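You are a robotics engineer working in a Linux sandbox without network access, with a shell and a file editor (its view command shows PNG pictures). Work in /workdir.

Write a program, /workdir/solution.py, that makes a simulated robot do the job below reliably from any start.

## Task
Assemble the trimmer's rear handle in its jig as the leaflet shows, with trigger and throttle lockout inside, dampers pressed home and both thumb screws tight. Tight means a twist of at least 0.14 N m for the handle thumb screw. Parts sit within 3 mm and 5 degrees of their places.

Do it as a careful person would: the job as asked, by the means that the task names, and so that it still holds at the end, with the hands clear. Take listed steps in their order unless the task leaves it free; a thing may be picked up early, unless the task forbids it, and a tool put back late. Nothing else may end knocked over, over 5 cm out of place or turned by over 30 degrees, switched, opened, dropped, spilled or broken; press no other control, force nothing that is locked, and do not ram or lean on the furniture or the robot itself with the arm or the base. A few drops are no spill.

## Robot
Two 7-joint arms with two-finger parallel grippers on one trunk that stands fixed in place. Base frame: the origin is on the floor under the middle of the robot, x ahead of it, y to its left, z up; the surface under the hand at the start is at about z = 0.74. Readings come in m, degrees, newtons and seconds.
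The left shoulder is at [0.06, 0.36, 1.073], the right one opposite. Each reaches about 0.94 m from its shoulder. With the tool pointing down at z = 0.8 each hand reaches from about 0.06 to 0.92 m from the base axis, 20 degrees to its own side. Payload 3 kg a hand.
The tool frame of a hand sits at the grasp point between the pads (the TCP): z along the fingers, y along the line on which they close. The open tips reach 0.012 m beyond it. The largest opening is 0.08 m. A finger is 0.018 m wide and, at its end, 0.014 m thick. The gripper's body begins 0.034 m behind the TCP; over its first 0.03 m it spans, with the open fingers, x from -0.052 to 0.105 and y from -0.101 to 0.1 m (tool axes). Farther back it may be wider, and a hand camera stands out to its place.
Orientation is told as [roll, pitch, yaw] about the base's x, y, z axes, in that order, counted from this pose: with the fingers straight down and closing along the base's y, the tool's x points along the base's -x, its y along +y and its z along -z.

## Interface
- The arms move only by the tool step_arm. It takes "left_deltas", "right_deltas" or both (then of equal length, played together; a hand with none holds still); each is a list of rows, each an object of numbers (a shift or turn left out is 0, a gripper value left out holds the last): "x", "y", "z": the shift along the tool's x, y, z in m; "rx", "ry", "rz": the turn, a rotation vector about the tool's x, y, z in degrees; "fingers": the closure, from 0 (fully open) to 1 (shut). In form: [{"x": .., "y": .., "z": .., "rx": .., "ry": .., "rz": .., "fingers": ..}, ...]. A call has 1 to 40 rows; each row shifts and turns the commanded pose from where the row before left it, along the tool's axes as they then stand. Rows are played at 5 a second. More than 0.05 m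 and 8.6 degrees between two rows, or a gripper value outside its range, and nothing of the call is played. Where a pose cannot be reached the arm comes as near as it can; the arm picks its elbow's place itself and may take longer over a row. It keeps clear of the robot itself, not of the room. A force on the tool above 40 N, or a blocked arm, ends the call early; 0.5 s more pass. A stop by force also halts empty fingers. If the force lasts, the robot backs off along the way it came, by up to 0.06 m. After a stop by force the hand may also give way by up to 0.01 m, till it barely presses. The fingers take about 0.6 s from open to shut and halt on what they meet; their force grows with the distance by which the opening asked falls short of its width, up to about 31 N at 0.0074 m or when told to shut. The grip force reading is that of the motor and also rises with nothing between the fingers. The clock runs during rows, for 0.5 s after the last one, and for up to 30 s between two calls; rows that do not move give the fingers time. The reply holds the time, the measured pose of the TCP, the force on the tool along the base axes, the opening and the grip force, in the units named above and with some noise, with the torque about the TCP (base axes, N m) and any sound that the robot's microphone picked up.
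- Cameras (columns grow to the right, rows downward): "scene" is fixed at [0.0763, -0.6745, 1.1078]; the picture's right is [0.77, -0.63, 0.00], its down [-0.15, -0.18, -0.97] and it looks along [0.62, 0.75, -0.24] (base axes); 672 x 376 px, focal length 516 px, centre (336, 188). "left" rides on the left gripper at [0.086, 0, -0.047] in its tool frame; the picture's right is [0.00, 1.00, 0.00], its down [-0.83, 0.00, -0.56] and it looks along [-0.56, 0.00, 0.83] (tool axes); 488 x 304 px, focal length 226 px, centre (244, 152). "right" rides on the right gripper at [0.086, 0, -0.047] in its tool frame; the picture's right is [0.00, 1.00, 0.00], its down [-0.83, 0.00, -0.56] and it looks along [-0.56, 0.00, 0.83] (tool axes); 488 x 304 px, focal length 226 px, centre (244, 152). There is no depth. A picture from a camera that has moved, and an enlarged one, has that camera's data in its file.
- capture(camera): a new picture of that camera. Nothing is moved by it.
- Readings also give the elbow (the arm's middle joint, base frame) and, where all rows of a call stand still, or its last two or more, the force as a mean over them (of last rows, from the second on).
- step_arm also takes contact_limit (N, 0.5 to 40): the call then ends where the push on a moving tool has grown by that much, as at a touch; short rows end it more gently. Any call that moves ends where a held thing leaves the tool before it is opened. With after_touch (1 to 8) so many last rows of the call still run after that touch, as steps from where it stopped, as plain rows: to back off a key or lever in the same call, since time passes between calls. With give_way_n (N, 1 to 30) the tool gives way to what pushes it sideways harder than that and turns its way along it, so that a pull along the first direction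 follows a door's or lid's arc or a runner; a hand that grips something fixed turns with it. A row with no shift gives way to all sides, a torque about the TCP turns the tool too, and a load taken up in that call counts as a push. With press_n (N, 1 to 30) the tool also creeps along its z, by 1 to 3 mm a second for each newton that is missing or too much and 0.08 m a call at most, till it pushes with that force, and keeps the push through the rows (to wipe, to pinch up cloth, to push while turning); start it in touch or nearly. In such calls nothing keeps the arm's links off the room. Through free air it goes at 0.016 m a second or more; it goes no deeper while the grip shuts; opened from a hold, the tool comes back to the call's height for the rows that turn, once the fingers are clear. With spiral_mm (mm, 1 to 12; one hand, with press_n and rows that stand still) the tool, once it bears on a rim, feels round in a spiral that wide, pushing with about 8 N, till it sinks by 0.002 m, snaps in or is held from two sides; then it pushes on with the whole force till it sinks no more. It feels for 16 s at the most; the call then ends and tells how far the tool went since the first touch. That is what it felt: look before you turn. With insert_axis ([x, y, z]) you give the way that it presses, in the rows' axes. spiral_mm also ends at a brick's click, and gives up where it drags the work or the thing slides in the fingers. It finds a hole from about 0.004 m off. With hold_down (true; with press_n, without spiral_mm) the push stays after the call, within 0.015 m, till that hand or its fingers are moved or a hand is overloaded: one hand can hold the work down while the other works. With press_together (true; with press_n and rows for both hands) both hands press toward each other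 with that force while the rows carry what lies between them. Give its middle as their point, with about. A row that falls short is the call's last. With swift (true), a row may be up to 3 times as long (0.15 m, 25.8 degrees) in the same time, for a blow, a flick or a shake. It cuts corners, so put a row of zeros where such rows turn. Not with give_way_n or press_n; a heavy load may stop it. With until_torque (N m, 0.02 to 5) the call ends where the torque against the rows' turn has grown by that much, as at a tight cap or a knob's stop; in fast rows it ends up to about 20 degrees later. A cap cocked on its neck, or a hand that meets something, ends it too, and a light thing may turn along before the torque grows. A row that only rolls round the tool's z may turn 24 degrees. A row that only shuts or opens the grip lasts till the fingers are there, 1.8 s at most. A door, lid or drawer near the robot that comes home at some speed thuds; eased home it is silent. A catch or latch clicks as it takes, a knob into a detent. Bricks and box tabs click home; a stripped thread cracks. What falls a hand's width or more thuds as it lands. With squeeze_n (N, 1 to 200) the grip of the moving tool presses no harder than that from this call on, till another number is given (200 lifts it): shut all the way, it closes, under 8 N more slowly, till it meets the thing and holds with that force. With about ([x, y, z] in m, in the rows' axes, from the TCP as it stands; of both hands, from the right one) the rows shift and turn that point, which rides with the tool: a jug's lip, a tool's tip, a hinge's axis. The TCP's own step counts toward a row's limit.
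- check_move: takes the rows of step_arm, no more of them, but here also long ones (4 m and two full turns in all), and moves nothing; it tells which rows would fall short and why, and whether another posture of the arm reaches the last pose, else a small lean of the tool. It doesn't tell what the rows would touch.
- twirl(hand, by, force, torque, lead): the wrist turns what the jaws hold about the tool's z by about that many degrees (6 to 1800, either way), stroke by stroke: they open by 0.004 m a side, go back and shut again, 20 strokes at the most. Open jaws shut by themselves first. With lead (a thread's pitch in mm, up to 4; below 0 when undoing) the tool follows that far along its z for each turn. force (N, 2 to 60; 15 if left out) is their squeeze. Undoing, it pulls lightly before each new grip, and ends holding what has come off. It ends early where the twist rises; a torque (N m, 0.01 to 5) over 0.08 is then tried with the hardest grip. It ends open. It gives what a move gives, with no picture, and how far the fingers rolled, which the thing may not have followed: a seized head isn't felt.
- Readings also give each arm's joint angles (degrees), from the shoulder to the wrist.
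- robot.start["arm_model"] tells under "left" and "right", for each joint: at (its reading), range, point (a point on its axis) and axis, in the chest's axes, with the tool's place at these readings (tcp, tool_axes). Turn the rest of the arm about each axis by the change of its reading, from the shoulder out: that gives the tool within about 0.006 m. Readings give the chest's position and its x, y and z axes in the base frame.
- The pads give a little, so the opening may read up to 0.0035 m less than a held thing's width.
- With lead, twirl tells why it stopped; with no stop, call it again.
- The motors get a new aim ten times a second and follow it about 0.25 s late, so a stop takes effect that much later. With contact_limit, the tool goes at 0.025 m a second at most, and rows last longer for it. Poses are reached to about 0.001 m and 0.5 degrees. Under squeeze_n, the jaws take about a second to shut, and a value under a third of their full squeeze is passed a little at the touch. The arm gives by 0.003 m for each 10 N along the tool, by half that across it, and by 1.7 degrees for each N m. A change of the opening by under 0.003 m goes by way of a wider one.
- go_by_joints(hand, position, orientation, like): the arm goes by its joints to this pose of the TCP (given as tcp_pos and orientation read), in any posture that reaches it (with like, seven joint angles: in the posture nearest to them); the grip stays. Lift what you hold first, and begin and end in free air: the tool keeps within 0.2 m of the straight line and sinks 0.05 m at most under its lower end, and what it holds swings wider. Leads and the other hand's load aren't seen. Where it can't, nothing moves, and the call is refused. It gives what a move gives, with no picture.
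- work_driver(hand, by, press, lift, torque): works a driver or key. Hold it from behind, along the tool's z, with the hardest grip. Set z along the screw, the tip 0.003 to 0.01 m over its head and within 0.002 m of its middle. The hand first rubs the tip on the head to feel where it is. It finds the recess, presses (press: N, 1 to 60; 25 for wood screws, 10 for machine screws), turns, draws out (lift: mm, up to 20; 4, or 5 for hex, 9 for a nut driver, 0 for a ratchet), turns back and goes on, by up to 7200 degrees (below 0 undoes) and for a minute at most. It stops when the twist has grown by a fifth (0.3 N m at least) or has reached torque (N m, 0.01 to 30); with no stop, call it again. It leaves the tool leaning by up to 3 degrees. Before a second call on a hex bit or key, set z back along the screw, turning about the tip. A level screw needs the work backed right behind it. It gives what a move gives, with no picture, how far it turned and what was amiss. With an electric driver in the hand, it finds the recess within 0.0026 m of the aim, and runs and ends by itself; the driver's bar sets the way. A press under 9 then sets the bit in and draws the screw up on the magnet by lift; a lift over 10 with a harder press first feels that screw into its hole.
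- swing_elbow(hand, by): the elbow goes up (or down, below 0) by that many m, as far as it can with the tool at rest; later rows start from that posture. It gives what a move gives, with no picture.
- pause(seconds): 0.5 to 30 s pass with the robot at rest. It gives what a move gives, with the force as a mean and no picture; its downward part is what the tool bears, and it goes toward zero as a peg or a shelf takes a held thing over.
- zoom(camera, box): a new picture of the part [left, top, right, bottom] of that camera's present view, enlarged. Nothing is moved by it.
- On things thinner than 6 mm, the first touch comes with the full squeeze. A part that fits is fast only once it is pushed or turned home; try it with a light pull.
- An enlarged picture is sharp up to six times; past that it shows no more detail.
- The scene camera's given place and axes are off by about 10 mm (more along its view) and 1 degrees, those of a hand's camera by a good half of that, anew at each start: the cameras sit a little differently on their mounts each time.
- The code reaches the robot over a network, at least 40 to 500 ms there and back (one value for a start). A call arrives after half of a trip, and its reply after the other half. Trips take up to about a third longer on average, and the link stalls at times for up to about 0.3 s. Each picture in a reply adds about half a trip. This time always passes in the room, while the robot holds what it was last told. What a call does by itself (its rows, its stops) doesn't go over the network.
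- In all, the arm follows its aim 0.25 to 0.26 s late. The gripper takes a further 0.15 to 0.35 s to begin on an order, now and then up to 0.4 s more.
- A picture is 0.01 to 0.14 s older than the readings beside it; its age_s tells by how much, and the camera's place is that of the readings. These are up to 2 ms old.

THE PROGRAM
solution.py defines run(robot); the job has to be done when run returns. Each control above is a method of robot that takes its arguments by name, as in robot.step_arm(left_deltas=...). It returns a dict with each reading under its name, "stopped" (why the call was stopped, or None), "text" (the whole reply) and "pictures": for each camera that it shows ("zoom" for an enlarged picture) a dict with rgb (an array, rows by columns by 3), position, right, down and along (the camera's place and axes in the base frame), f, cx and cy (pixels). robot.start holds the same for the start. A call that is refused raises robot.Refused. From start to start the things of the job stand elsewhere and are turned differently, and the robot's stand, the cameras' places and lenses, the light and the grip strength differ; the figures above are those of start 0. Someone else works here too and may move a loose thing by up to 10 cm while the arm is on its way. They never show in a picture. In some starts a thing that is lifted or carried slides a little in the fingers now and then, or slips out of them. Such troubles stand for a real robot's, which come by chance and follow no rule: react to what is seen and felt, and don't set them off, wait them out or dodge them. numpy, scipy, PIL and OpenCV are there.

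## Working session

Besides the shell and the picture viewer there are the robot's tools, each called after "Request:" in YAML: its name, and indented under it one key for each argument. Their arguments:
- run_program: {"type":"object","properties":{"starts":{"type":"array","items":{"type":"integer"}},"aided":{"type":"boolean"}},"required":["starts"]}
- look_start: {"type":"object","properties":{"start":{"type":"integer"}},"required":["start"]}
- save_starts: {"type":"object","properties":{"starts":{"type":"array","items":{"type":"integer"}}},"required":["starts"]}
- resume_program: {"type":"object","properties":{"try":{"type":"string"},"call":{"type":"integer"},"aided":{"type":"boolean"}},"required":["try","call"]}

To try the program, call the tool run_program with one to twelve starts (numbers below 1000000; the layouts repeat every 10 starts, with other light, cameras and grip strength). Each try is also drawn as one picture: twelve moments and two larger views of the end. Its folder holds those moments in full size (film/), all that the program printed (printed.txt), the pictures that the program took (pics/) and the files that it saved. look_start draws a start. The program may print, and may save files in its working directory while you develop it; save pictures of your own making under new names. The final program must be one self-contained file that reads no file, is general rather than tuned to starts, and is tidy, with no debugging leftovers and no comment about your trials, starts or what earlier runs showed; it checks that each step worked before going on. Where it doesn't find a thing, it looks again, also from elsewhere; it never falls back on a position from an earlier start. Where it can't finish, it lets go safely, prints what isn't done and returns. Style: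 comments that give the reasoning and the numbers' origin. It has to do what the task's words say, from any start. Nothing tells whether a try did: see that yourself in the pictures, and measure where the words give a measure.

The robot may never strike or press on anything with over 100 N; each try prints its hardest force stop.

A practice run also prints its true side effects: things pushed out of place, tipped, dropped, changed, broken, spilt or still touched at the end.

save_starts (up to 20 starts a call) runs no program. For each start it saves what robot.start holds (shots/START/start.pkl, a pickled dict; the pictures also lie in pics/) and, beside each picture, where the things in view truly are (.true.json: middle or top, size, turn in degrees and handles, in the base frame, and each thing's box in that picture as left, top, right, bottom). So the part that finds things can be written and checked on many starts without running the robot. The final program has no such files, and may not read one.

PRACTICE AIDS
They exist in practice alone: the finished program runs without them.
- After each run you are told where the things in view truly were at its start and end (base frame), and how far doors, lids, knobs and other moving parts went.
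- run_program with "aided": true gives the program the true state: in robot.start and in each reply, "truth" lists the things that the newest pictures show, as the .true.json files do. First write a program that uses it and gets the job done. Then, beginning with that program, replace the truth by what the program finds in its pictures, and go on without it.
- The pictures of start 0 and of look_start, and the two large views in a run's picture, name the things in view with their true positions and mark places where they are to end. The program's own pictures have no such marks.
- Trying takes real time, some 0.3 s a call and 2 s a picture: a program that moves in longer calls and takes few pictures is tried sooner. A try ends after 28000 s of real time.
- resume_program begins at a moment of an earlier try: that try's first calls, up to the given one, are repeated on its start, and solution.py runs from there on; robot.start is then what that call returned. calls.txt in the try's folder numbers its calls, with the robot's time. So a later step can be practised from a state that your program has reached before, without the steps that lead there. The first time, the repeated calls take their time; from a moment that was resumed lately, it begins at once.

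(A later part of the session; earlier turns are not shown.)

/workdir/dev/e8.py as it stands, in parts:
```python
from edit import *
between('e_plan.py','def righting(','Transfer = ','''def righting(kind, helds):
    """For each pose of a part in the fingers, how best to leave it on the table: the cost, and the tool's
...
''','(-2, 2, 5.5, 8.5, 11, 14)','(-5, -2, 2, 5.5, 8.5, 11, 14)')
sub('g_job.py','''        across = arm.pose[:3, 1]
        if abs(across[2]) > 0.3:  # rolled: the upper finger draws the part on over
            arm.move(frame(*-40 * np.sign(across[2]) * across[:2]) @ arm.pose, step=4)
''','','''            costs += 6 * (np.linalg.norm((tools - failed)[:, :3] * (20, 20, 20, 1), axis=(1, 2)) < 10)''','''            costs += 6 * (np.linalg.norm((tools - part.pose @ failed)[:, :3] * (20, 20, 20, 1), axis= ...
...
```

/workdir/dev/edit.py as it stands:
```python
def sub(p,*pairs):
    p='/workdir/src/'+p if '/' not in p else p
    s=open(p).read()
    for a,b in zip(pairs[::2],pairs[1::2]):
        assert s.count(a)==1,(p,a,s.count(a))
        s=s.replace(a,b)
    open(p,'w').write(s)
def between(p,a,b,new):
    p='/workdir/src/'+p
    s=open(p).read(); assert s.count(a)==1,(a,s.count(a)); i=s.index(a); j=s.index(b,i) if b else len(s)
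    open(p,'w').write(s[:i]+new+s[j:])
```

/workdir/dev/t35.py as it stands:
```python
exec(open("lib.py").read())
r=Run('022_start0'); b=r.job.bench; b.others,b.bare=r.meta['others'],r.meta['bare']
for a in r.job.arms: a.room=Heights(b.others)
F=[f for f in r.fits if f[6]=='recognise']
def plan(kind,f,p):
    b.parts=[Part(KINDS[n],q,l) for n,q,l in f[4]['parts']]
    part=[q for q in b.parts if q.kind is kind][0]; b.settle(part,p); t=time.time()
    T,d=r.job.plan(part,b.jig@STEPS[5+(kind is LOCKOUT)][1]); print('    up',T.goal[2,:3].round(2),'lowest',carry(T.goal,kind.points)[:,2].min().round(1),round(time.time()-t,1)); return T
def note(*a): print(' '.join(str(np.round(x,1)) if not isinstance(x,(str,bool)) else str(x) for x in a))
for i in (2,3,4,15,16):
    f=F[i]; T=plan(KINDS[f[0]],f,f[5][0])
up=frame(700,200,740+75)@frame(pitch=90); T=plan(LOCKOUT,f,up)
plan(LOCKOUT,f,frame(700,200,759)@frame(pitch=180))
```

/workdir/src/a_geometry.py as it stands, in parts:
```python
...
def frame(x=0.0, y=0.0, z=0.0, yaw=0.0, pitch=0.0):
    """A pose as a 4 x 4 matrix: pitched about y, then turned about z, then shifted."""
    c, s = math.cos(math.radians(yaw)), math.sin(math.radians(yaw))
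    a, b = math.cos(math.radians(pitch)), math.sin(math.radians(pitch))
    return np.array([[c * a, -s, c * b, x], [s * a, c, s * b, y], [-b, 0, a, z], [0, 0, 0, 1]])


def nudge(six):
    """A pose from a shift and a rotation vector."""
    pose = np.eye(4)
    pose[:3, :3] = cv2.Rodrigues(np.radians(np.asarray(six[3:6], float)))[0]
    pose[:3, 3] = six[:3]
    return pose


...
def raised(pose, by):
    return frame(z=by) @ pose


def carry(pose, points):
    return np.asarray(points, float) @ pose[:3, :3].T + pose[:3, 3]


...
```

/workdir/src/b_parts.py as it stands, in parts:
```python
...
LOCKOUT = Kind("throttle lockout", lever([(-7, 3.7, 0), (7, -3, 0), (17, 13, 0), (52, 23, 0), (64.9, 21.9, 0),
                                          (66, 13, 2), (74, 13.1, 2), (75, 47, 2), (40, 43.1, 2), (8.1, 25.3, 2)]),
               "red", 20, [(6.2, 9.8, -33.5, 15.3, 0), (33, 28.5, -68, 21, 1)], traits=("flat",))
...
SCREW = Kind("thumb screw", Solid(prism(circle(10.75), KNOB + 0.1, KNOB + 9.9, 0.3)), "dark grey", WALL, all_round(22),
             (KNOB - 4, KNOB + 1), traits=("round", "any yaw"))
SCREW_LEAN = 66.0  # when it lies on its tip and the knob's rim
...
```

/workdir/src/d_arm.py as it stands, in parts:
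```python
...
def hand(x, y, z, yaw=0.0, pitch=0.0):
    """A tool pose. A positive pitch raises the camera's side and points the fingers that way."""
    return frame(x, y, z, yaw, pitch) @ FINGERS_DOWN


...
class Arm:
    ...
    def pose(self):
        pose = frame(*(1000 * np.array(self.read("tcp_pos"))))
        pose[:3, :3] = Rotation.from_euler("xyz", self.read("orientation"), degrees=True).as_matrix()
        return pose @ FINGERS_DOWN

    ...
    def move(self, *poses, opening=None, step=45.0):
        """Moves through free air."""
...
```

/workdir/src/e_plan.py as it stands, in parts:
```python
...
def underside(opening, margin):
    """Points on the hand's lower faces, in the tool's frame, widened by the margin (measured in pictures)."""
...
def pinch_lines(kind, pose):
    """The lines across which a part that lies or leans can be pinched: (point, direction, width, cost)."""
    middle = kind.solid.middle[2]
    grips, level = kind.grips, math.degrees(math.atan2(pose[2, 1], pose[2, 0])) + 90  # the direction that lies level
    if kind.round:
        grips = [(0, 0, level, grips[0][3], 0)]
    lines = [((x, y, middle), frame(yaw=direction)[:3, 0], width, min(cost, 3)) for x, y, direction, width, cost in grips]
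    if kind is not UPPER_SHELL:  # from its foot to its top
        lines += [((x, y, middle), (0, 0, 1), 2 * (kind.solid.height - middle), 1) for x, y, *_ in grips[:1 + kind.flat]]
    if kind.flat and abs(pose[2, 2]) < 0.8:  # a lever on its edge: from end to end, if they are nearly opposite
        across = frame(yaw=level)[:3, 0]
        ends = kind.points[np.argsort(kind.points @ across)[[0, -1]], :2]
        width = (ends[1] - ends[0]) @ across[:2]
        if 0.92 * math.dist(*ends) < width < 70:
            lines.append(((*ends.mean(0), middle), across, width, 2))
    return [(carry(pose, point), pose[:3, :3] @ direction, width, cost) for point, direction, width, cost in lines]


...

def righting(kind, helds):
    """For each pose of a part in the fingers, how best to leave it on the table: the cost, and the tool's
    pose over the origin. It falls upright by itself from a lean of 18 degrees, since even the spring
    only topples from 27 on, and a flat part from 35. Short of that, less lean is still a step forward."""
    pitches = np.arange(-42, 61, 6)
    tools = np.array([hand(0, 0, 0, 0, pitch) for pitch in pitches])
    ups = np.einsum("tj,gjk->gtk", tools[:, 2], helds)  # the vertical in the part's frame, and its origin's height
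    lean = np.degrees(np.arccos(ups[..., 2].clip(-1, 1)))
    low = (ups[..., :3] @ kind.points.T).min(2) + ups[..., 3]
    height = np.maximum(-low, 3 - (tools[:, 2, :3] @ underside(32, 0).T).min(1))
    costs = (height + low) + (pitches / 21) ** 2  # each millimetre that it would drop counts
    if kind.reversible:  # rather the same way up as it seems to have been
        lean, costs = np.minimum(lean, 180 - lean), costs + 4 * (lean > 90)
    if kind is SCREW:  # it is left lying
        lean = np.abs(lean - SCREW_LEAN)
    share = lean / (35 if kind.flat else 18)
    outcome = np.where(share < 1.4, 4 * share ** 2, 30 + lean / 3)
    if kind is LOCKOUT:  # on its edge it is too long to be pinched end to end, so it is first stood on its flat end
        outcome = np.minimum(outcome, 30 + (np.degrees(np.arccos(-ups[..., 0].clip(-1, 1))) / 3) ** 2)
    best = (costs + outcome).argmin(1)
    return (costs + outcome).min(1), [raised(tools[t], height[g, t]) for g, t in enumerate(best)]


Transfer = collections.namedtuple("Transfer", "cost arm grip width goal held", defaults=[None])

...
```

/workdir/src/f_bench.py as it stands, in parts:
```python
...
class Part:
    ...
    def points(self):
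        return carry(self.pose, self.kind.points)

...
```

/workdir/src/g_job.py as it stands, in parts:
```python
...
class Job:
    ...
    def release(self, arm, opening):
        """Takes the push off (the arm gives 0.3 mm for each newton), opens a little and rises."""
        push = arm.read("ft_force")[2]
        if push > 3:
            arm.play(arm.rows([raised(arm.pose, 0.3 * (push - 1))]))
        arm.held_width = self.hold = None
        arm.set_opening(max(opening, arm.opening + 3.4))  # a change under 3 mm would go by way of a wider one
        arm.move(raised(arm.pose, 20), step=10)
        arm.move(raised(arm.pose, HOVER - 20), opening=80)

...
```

```bash
cd /workdir/dev; cat > e9.py <<'EOF'
from edit import *
between('e_plan.py','def righting(','Transfer = ','''def righting(kind, picks, helds):
    """For each grip, how best to leave the part on the table: the cost, and the tool's pose over the
    origin. It falls upright by itself from a lean of 18 degrees, since even the spring only topples from
    27 on, and a flat part from 35. Short of that, less lean is still a step forward. A lever on its edge
    may instead be held by its faces and rolled about that edge; it is past its balance at a lean of 58."""
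    rolls, pitches = np.array([(0, pitch) for pitch in range(-42, 61, 6)]
                              + [(side * roll, 0) for side in (-1, 1) for roll in range(36, 44, 2) if kind.flat]).T
    tools = np.array([nudge((0, 0, 0, roll, 0, 0)) @ hand(0, 0, 0, 0, pitch) for roll, pitch in zip(rolls, pitches)])
    ups = np.einsum("tj,gjk->gtk", tools[:, 2], helds)  # the vertical in the part's frame, and its origin's height
    lean = np.degrees(np.arccos(ups[..., 2].clip(-1, 1)))
    low = (ups[..., :3] @ kind.points.T).min(2) + ups[..., 3]
    height = np.maximum(-low, 2 - (tools[:, 2, :3] @ underside(32, 0).T).min(1))
    costs = (height + low) + (pitches / 21) ** 2  # each millimetre that it would drop counts
    if kind.reversible:  # rather the same way up as it seems to have been
        lean, costs = np.minimum(lean, 180 - lean), costs + 4 * (lean > 90)
    if kind is SCREW:  # it is left lying
        lean = np.abs(lean - SCREW_LEAN)
    share = lean / (35 if kind.flat else 18)
    on_edge = (rolls != 0) & (np.abs(picks[:, 2, :1]) < 0.01) & (lean < 56)
    costs += np.where(on_edge, lean / 3, np.where((share < 1.4) & (rolls == 0), 4 * share ** 2, 30 + lean / 3 + np.abs(rolls)))
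    return costs.min(1), [raised(tools[t], height[g, t]) for g, t in enumerate(costs.argmin(1))]


''')
sub('e_plan.py','''    if kind.flat and abs(pose[2, 2]) < 0.8:  # a lever on its edge: from end to end, if they are nearly opposite
''','''    if kind.flat and abs(pose[2, 2]) < 0.8:  # a lever on its edge: at its peak, and from end to end if that is square enough
        peak = kind.points[np.argmax(kind.points[:, :2] @ pose[2, :2]), :2]
        lines.append(((*peak - 1.5 * pose[2, :2], middle), (0, 0, 1), kind.solid.height, 0))
''')
sub('g_job.py','righting(kind, helds)','righting(kind, picks, helds)','''        arm.move(raised(arm.pose, 20), step=10)
''','''        across = arm.pose[:3, 1]
        arm.move(frame(*20 * ((0, 0, 1) - across[2] * across)) @ arm.pose, step=10)  # along the pads, if they slant
''')
EOF
./py e9.py; sed -i 's/for i in (2,3,4,15,16)/for i in (3,16,17)/' t35.py; cat >> t35.py <<'EOF'
p=frame(700,200,0)@nudge((0,0,0,90,0,0))@frame(yaw=-17.9); plan(LOCKOUT,f,raised(p,740-carry(p,LOCKOUT.points)[:,2].min()))
EOF
./py t35.py 2>&1| cut -c1-170
```

```text
  settled trigger False [644.   -1.3 755.8] 90.8 -5.9
plan trigger right via [691. 209.] lean 25 cost 17.0 pitch 36.0 -30.0 yaw -15.6 grip [-22.8 -15.9  11.1] 58.6
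    up [-0.4   0.11  0.91] lowest 740.2 1.4
  settled throttle lockout False [754.5  45.4 772.9] 89.6 7.2
plan throttle lockout left via [677. 238.] lean 54 cost 24.8 pitch -0.0 0.0 yaw 17.6 grip [73.8  9.3  9.5] 19.0
    up [ 0.24 -0.77  0.59] lowest 740.2 0.7
  settled throttle lockout False [631.2 157.5 757.9] 89.5 -3.8
plan throttle lockout right via [682. 239.] lean 54 cost 21.9 pitch 0.0 0.0 yaw -151.1 grip [73.3 12.9  9.5] 19.0
    up [ 0.39 -0.71  0.59] lowest 740.2 0.9
  settled throttle lockout False [709.5 219.4 781.5] 90.0 15.8
plan throttle lockout left via [661. 181.] lean 48 cost 20.8 pitch -0.0 -0.0 yaw -45.0 grip [-1.5  0.   9.5] 19.0
    up [-0.74  0.    0.67] lowest 740.2 1.3
  settled throttle lockout False [666.5 219.4 749.5] 180.0 2.8
plan throttle lockout left via [707. 206.] lean 96 cost 78.4 pitch 42.0 -42.0 yaw 56.5 grip [4.7 7.5 0.5] 15.3
    up [-0.55 -0.83 -0.1 ] lowest 740.2 0.8
  settled throttle lockout False [737.8 190.5 758. ] 90.0 -3.7
plan throttle lockout left via [652. 203.] lean 54 cost 22.4 pitch -0.0 -0.0 yaw 17.9 grip [38.8 46.9  9.5] 19.0
    up [-0.25  0.77  0.59] lowest 740.2 1.2
```

```bash
cd /workdir; ls; wc -l src/*; cat src/a_geometry.py src/b_parts.py
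```

```text
__pycache__
dev
pics
runs
shots
solution.py
src
src_013
src_017
start0
tab.py
   192 src/a_geometry.py
   118 src/b_parts.py
   393 src/c_vision.py
   252 src/d_arm.py
   188 src/e_plan.py
   361 src/f_bench.py
   422 src/g_job.py
  1926 total
import collections
import functools
import itertools
import math
import operator

import cv2
import numpy as np
from scipy.spatial.transform import Rotation

inv = np.linalg.inv
first = operator.itemgetter(0)


# ---------------------------------------------------------------- frames and solids

def frame(x=0.0, y=0.0, z=0.0, yaw=0.0, pitch=0.0):
    """A pose as a 4 x 4 matrix: pitched about y, then turned about z, then shifted."""
    c, s = math.cos(math.radians(yaw)), math.sin(math.radians(yaw))
    a, b = math.cos(math.radians(pitch)), math.sin(math.radians(pitch))
    return np.array([[c * a, -s, c * b, x], [s * a, c, s * b, y], [-b, 0, a, z], [0, 0, 0, 1]])


def nudge(six):
    """A pose from a shift and a rotation vector."""
    pose = np.eye(4)
    pose[:3, :3] = cv2.Rodrigues(np.radians(np.asarray(six[3:6], float)))[0]
    pose[:3, 3] = six[:3]
    return pose


def as_six(pose):
    return np.r_[pose[:3, 3], Rotation.from_matrix(pose[:3, :3]).as_rotvec(degrees=True)]


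def raised(pose, by):
    return frame(z=by) @ pose


def carry(pose, points):
    return np.asarray(points, float) @ pose[:3, :3].T + pose[:3, 3]


def wrap(angle):
    return (angle + 180) % 360 - 180


def yaw_of(pose):
    """The turn about the vertical, read from the y axis, which a pitch leaves alone."""
    return math.degrees(math.atan2(-pose[0, 1], pose[1, 1]))


def lean_of(pose):
    """The angle between the pose's z axis and the vertical."""
    return math.degrees(math.acos(np.clip(pose[2, 2], -1, 1)))


def about(pose, point, turn):
    """The pose, turned about one of its own points by a turn given in the base's axes."""
    centre = frame(*carry(pose, point))
    return centre @ turn @ inv(centre) @ pose


def eased(pose, point, by):
    """The pose, turned about one of its points by up to that angle toward upright."""
    axis = np.cross(pose[:3, 2], (0, 0, 1))
    return about(pose, point, nudge(np.r_[0, 0, 0, axis * min(by, lean_of(pose)) / max(np.linalg.norm(axis), 1e-9)]))


def circle(radius, x=0.0, y=0.0, sides=32):
    angles = np.arange(sides) * 2 * np.pi / sides
    return np.c_[x + radius * np.cos(angles), y + radius * np.sin(angles)]


def box(x0, x1, y0, y1):
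    return np.array([(x0, y0), (x1, y0), (x1, y1), (x0, y1)], float)


def rounded(corners):
    """A polygon from (x, y, radius) corners, each replaced by an arc of that radius."""
    corners = np.array(corners, float)
    points = []
    for before, here, after in zip(np.roll(corners, 1, 0), corners, np.roll(corners, -1, 0)):
        heading = math.atan2(here[1] - before[1], here[0] - before[0])
        turn = math.radians(wrap(math.degrees(math.atan2(after[1] - here[1], after[0] - here[0]) - heading)))
        radius = math.copysign(here[2], turn)
        along = np.array([math.cos(heading), math.sin(heading)])
        centre = here[:2] - along * radius * math.tan(turn / 2) + radius * np.array([-along[1], along[0]])
        for angle in heading + turn * np.linspace(0, 1, 7 if here[2] else 1):
            points.append(centre + radius * np.array([math.sin(angle), -math.cos(angle)]))
    return np.array(points)


def divided(outline, longest=20):
    """The outline with corners added, so that a side may leave the picture piece by piece."""
    pairs = zip(outline, np.roll(outline, -1, 0))
    return np.vstack([np.linspace(a, b, int(np.linalg.norm(b - a) // longest) + 1, False) for a, b in pairs])


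def inset(outline, by):
    """The anticlockwise outline with each side moved inward."""
    side = np.roll(outline, -1, 0) - outline
    normal = np.c_[-side[:, 1], side[:, 0]] / np.linalg.norm(side, axis=1)[:, None]
    other = np.roll(normal, 1, 0)
    return outline + by * (normal + other) / (1 + (normal * other).sum(1))[:, None]


def prism(outline, bottom, top, bevel=0.0, window=None):
    """Rings (level, corner, xyz) of an upright prism with bevelled rims, and perhaps a window."""
    def ring(z, by):
        points = inset(outline, by)
        if window is not None:  # one polygon: round the outside, across, and back round the window
            inner = inset(window, -by)[::-1]
            points = np.vstack([points, points[:1], inner[-1:], inner])
        return np.c_[points, np.full(len(points), z)]

    if not bevel:
        return np.array([ring(bottom, 0), ring(top, 0)])
    return np.array([ring(bottom, bevel), ring(bottom + bevel, 0), ring(top - bevel, 0), ring(top, bevel)])


def rod(radius, start, length, yaw, bevel=0.0):
    """Rings of a level cylinder that runs from a point toward that yaw."""
    return carry(frame(*start, yaw, 90), prism(circle(radius, sides=20), 0, length, bevel))


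class Solid:
    """A union of closed bodies, each given as stacked rings; knows its silhouette from any eye."""

    def __init__(self, *bodies):
        self.bodies = bodies
        self.vertices = np.concatenate([body.reshape(-1, 3) for body in bodies])
        self.faces, edges, start = [], [], 0
        for body in bodies:
            levels, n = body.shape[:2]
            index = start + np.arange(levels * n).reshape(levels, n)
            sides = len(self.faces) + np.arange((levels - 1) * n).reshape(levels - 1, n)
            beside = np.vstack([np.full(n, sides.max() + 1), sides, np.full(n, sides.max() + 2)])
            after = np.roll(index, -1, 1)
            self.faces += list(np.stack([index[:-1], after[:-1], after[1:], index[1:]], -1).reshape(-1, 4))
            self.faces += [index[0, ::-1], index[-1]]
            edges.append(np.stack([index, after, beside[:-1], beside[1:]], -1).reshape(-1, 4))
            edges.append(np.stack([index[:-1], index[1:], sides, np.roll(sides, 1, 1)], -1).reshape(-1, 4))
            start += levels * n
        self.edges = np.concatenate(edges)  # two vertices, then the two faces that meet there
        corners = [self.vertices[face] for face in self.faces]
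        self.centres = np.array([c.mean(0) for c in corners])
        self.normals = np.array([np.cross(c, np.roll(c, -1, 0)).sum(0) for c in corners])
        low, high = self.vertices.min(0), self.vertices.max(0)
        self.middle, self.height = (low + high) / 2, high[2]
        self.radius = np.linalg.norm(self.vertices - self.middle, axis=1).max()

    def facing(self, in_camera):
        return ((inv(in_camera)[:3, 3] - self.centres) * self.normals).sum(1) > 0

    def mask(self, view, in_camera):
        picture = np.zeros(view.shape, np.uint8)
        pixels = np.round(16 * view.pixels(carry(in_camera, self.vertices))).astype(np.int32)
        for k in np.flatnonzero(self.facing(in_camera)):
            cv2.fillPoly(picture, [pixels[self.faces[k]]], 1, shift=4)
        return picture

    def silhouette(self, view, in_camera, count):
        """Evenly spread points of the silhouette, and their outward normals in the picture."""
        facing, corners = self.facing(in_camera), view.pixels(carry(in_camera, self.vertices))
        edges = self.edges[facing[self.edges[:, 2]] != facing[self.edges[:, 3]]]
        edges = edges[view.contains(corners)[edges[:, :2]].any(1)]
        if not len(edges):
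            return np.zeros((0, 3)), np.zeros((0, 2))
        flat = corners[edges[:, 1]] - corners[edges[:, 0]]
        length = np.linalg.norm(flat, axis=1) + 1e-9
        ends = np.cumsum(length)
        marks = (np.arange(count) + 0.5) * ends[-1] / count
        k = np.searchsorted(ends, marks)
        share = ((ends[k] - marks) / length[k])[:, None]
        points = self.vertices[edges[k, 0]] * share + self.vertices[edges[k, 1]] * (1 - share)
        normals = np.c_[flat[k, 1], -flat[k, 0]] / length[k, None]
        pixels, mask = view.pixels(carry(in_camera, points)), self.mask(view, in_camera)
        ahead, behind = sample(mask, pixels + 2 * normals), sample(mask, pixels - 2 * normals)
        keep = (ahead != behind) & view.contains(pixels)
        return points[keep], np.where(ahead[:, None] > 0, -normals, normals)[keep]


def sample(picture, pixels, outside=0):
    """The picture's values at any array of (column, row) places."""
    places = np.asarray(pixels, np.float32)
    if not places.size:
        return np.zeros(places.shape[:-1], picture.dtype)
    table = places.reshape(len(places), -1, 2)
    way = cv2.INTER_LINEAR if picture.dtype == np.float32 else cv2.INTER_NEAREST
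    values = cv2.remap(picture, table, None, way, borderMode=cv2.BORDER_CONSTANT, borderValue=outside)
    return values.reshape(places.shape[:-1] + picture.shape[2:])


# ---------------------------------------------------------------- the handle and its parts
# All sizes were measured on the parts by triangulation with the hand cameras. The jig's frame has x
# along the handle toward its dampers, y toward the lockout, and z = 0 on the board. Each part's frame
# has its origin on its axis (or pivot) at its foot.

BOARD = 12.0  # the jig board's top over the table
FRONT = 215.0  # the bench reaches 224 mm from the jig's origin toward the robot
BLOCK = (44.0, 120.0, 26.0)  # the wooden screw block
TALLEST = 45.0  # of the other things within reach, the line head's housing is the tallest, at 42 mm
FLOOR = 4.0  # the lower shell's floor, on which the inner parts stand
WALL = 14.0  # the height of either shell
OUTLINE = divided(rounded([(x, y, 16) for x, y in [
    (101, -62), (101, 26), (66, 62), (-25, 52), (-92, 24), (-112, -14), (-109, -62)]]))
WINDOW = divided(rounded([(x, y, 11.5) for x, y in [
    (48, -38), (54, -9), (36, 20), (-19, 16), (-70, -6), (-84, -22), (-83, -38)]]))
WALL_GAPS = [(-55, 20, 30, 70), (19, 44, 5, 25), (77, 89, 35, 55), (95, 105, -25, -13)]  # x and y ranges
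INSERTS = [(65, -19), (-96, -34)]  # the brass nuts for the thumb screws; their tops are level with the wall
PINS = [(80, 4), (80, -43), (0, 29), (40, 38), (-56, 20), (20, -50), (-84.5, 4.5)]
PIN_TOP = 23.0
# The shell's two pockets and the jig's six stops: x, y, yaw, length, width and top.
BLOCKS = [(91.5, -19, 0, 18, 18, WALL), (75, 35.5, -45.8, 26, 18, WALL), (43, 64, 6, 24, 10, 11), (-76, 35, 23, 24, 10, 11),
          (-116, -29, 93, 24, 10, 11), (-68, -67, 0, 28, 10, 11), (60, -67, 0, 28, 10, 11), (106, 4.5, 90, 22, 10, 11)]


def in_gap(points):
    x, y = points[..., 0], points[..., 1]
    return np.any([(x > x0) & (x < x1) & (y > y0) & (y < y1) for x0, x1, y0, y1 in WALL_GAPS], 0)


def wall(outline):
    """Pieces of the 3 mm wall that runs inside an outline."""
    outer = divided(outline, 5)
    inner = inset(outer, 3)
    pieces = np.stack([outer, np.roll(outer, -1, 0), np.roll(inner, -1, 0), inner], 1)
    return [prism(piece, 0, WALL) for piece in pieces[~in_gap(pieces.mean(1))]]


NUTS = Solid(*[prism(circle(6, x, y, 12), FLOOR, WALL) for x, y in INSERTS])
JIG = Solid(prism(box(-130, 125, -88, 88), -BOARD, 0), prism(OUTLINE, 0, FLOOR, window=WINDOW),
            *wall(OUTLINE), *wall(inset(WINDOW, -3)), *NUTS.bodies,
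            *[prism(circle(2.7, x, y, 8), 0, PIN_TOP) for x, y in PINS],
            *[carry(frame(x, y, 0, yaw), prism(box(-a / 2, a / 2, -b / 2, b / 2), 0, top)) for x, y, yaw, a, b, top in BLOCKS])


class Kind:
    """What is known of a sort of part.

    colour: its class in COLOURS.  entry: how far over its seat it first meets its pin or pocket.
    grips: (x, y, direction of closing, width, cost) of the places where the fingers may take it.
    tips: heights of the fingertips over its foot; the higher one clears the lower shell's wall.
    marks: further (solid, colour) that it is known by.  traits: "round" if its outline is the same
    at any yaw, "any yaw" if its yaw doesn't matter, "reversible" if it looks the same upside down,
    "flat" if it is much wider than high.
    """

    def __init__(self, name, solid, colour, entry=0.0, grips=(), tips=(4.0, 11.5), marks=(), traits=()):
        self.name, self.solid, self.colour, self.entry = name, solid, colour, entry
        self.grips, self.tips, self.looks = grips, tips, [(solid, colour), *marks]
        self.round, self.any_yaw, self.reversible, self.flat = (
            trait in traits for trait in ("round", "any yaw", "reversible", "flat"))
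        self.points = np.vstack([solid.vertices, (0, 0, 0)])  # with a screw's tip

    def overturned(self, pose):
        """The pose upside down, with the same outline: the switch's button lies along y, the guide's rod along x."""
        middle = self.solid.middle
        return pose @ frame(*middle) @ np.diag([-1.0, 1, -1, 1] if middle[1] > 1 else [1.0, -1, -1, 1]) @ frame(*-middle)


def all_round(width):
    return [(0, 0, direction, width, 0) for direction in range(0, 180, 15)]


def disc(radius, x, y, z):
    return Solid(prism(circle(radius, x, y), z - 0.05, z))


def lever(corners):
    return Solid(prism(rounded(corners), 0, 19, 0.5), prism(circle(7.95), 0, 19, 0.5))


LOWER_SHELL = Kind("lower shell", Solid(prism(OUTLINE, 0, WALL, window=WINDOW)), "grey",
                   marks=[(disc(6.2, x, y, WALL), "brass") for x, y in INSERTS])
DAMPER = Kind("damper", Solid(prism(circle(9), 0, 19, 1.4)), "blue", 17, all_round(18),
              traits=("round", "any yaw", "reversible"))
GUIDE = Kind("cable guide", Solid(prism(box(-6, 6, -6, 6), 0, 18, 0.3), rod(3.3, (0, 0, 8.9), 18.1, 0, 0.7)),
             "yellow", 11, [(0, 0, 90, 12, 0), (0, 0, 0, 12, 0), (6.05, 0, 0, 24.1, 8)], (4.0, 13.1), traits=("reversible",))
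SWITCH = Kind("stop switch", Solid(prism(box(-9.9, 9.9, -6.5, 6.5), 0, 18, 0.3),
                                   prism(box(-4.8, 4.8, 5, 15.7), 2.6, 14.9, 0.8)),
              "red", 11, [(0, 0, 0, 20, 0), (0, 4.6, 90, 22.2, 6)], traits=("reversible",))
COIL, WIRE, PITCH, LEG, SPRING_TOP = 4.5, 0.65, 1.82, 6.0, 17.5  # the spring's upper leg leaves the coil on x, and runs along y
# Pinched from other directions than these four, the spring turns in the fingers until it is in one of them.
SPRING = Kind("return spring", Solid(prism(circle(5.2), 0.4, 17.8, 0.5)), "striped", 20,
              [(0, 0, direction, 10.5, direction < 90) for direction in (22.5, 67.5, 112.5, 157.5)],
              traits=("round", "reversible"))
TRIGGER = Kind("trigger", lever([(-4.4, 8, 2), (-19, 2.1, 2), (-19.2, -25.8, 0), (-32.1, -36.7, 2),
                                 (-30.1, -44.9, 2), (-10.1, -41.1, 2), (0.9, -28.2, 2), (7.9, -1, 0)]),
               "yellow", 20, [(-21, -38.7, -49.8, 17.5, 1), (-6.5, -15, 0, 25, 0)], traits=("flat",))
LOCKOUT = Kind("throttle lockout", lever([(-7, 3.7, 0), (7, -3, 0), (17, 13, 0), (52, 23, 0), (64.9, 21.9, 0),
                                          (66, 13, 2), (74, 13.1, 2), (75, 47, 2), (40, 43.1, 2), (8.1, 25.3, 2)]),
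               "red", 20, [(6.2, 9.8, -33.5, 15.3, 0), (33, 28.5, -68, 21, 1)], traits=("flat",))
UPPER_SHELL = Kind("upper shell", Solid(prism(OUTLINE, 0, WALL, 1.2, WINDOW)), "dark grey", 10,
                   [(x, -50, 90, 24, abs(x + 5) / 30) for x in (-60, -40, -20, 0, 25)]
                   + [(-97, -30, 3, 26.5, 3), (76, -23, -6, 50, 3), (-50, 22, 113, 36, 2)], (1.8,),
                   marks=[(disc(3.2, x, y, WALL), "hole") for x, y in INSERTS], traits=("flat",))
KNOB = 24.0  # the shank's length, under the 10 mm high knob
SCREW = Kind("thumb screw", Solid(prism(circle(10.75), KNOB + 0.1, KNOB + 9.9, 0.3)), "dark grey", WALL, all_round(22),
             (KNOB - 4, KNOB + 1), traits=("round", "any yaw"))
SCREW_LEAN = 66.0  # when it lies on its tip and the knob's rim
FALLEN_SCREW = Kind(SCREW.name, SCREW.solid, "black", traits=("round",))  # it may lie on the dark grey shell

# The leaflet's steps 2 to 9 (step 1, the lower shell, is in the jig): each part and its seat.
# A screw's seat is where it stands on its nut before it is turned.
STEPS = [(DAMPER, frame(80, 4, FLOOR)), (DAMPER, frame(80, -43, FLOOR)),
         (GUIDE, frame(91.55, -18.9, FLOOR)), (SWITCH, frame(75.9, 36.6, FLOOR, -45.8)),
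         (SPRING, frame(0, 29, FLOOR)), (TRIGGER, frame(40, 38, FLOOR)), (LOCKOUT, frame(-56, 20, FLOOR)),
         (UPPER_SHELL, frame(0, 0, WALL))] + [(SCREW, frame(x, y, WALL)) for x, y in INSERTS]
```

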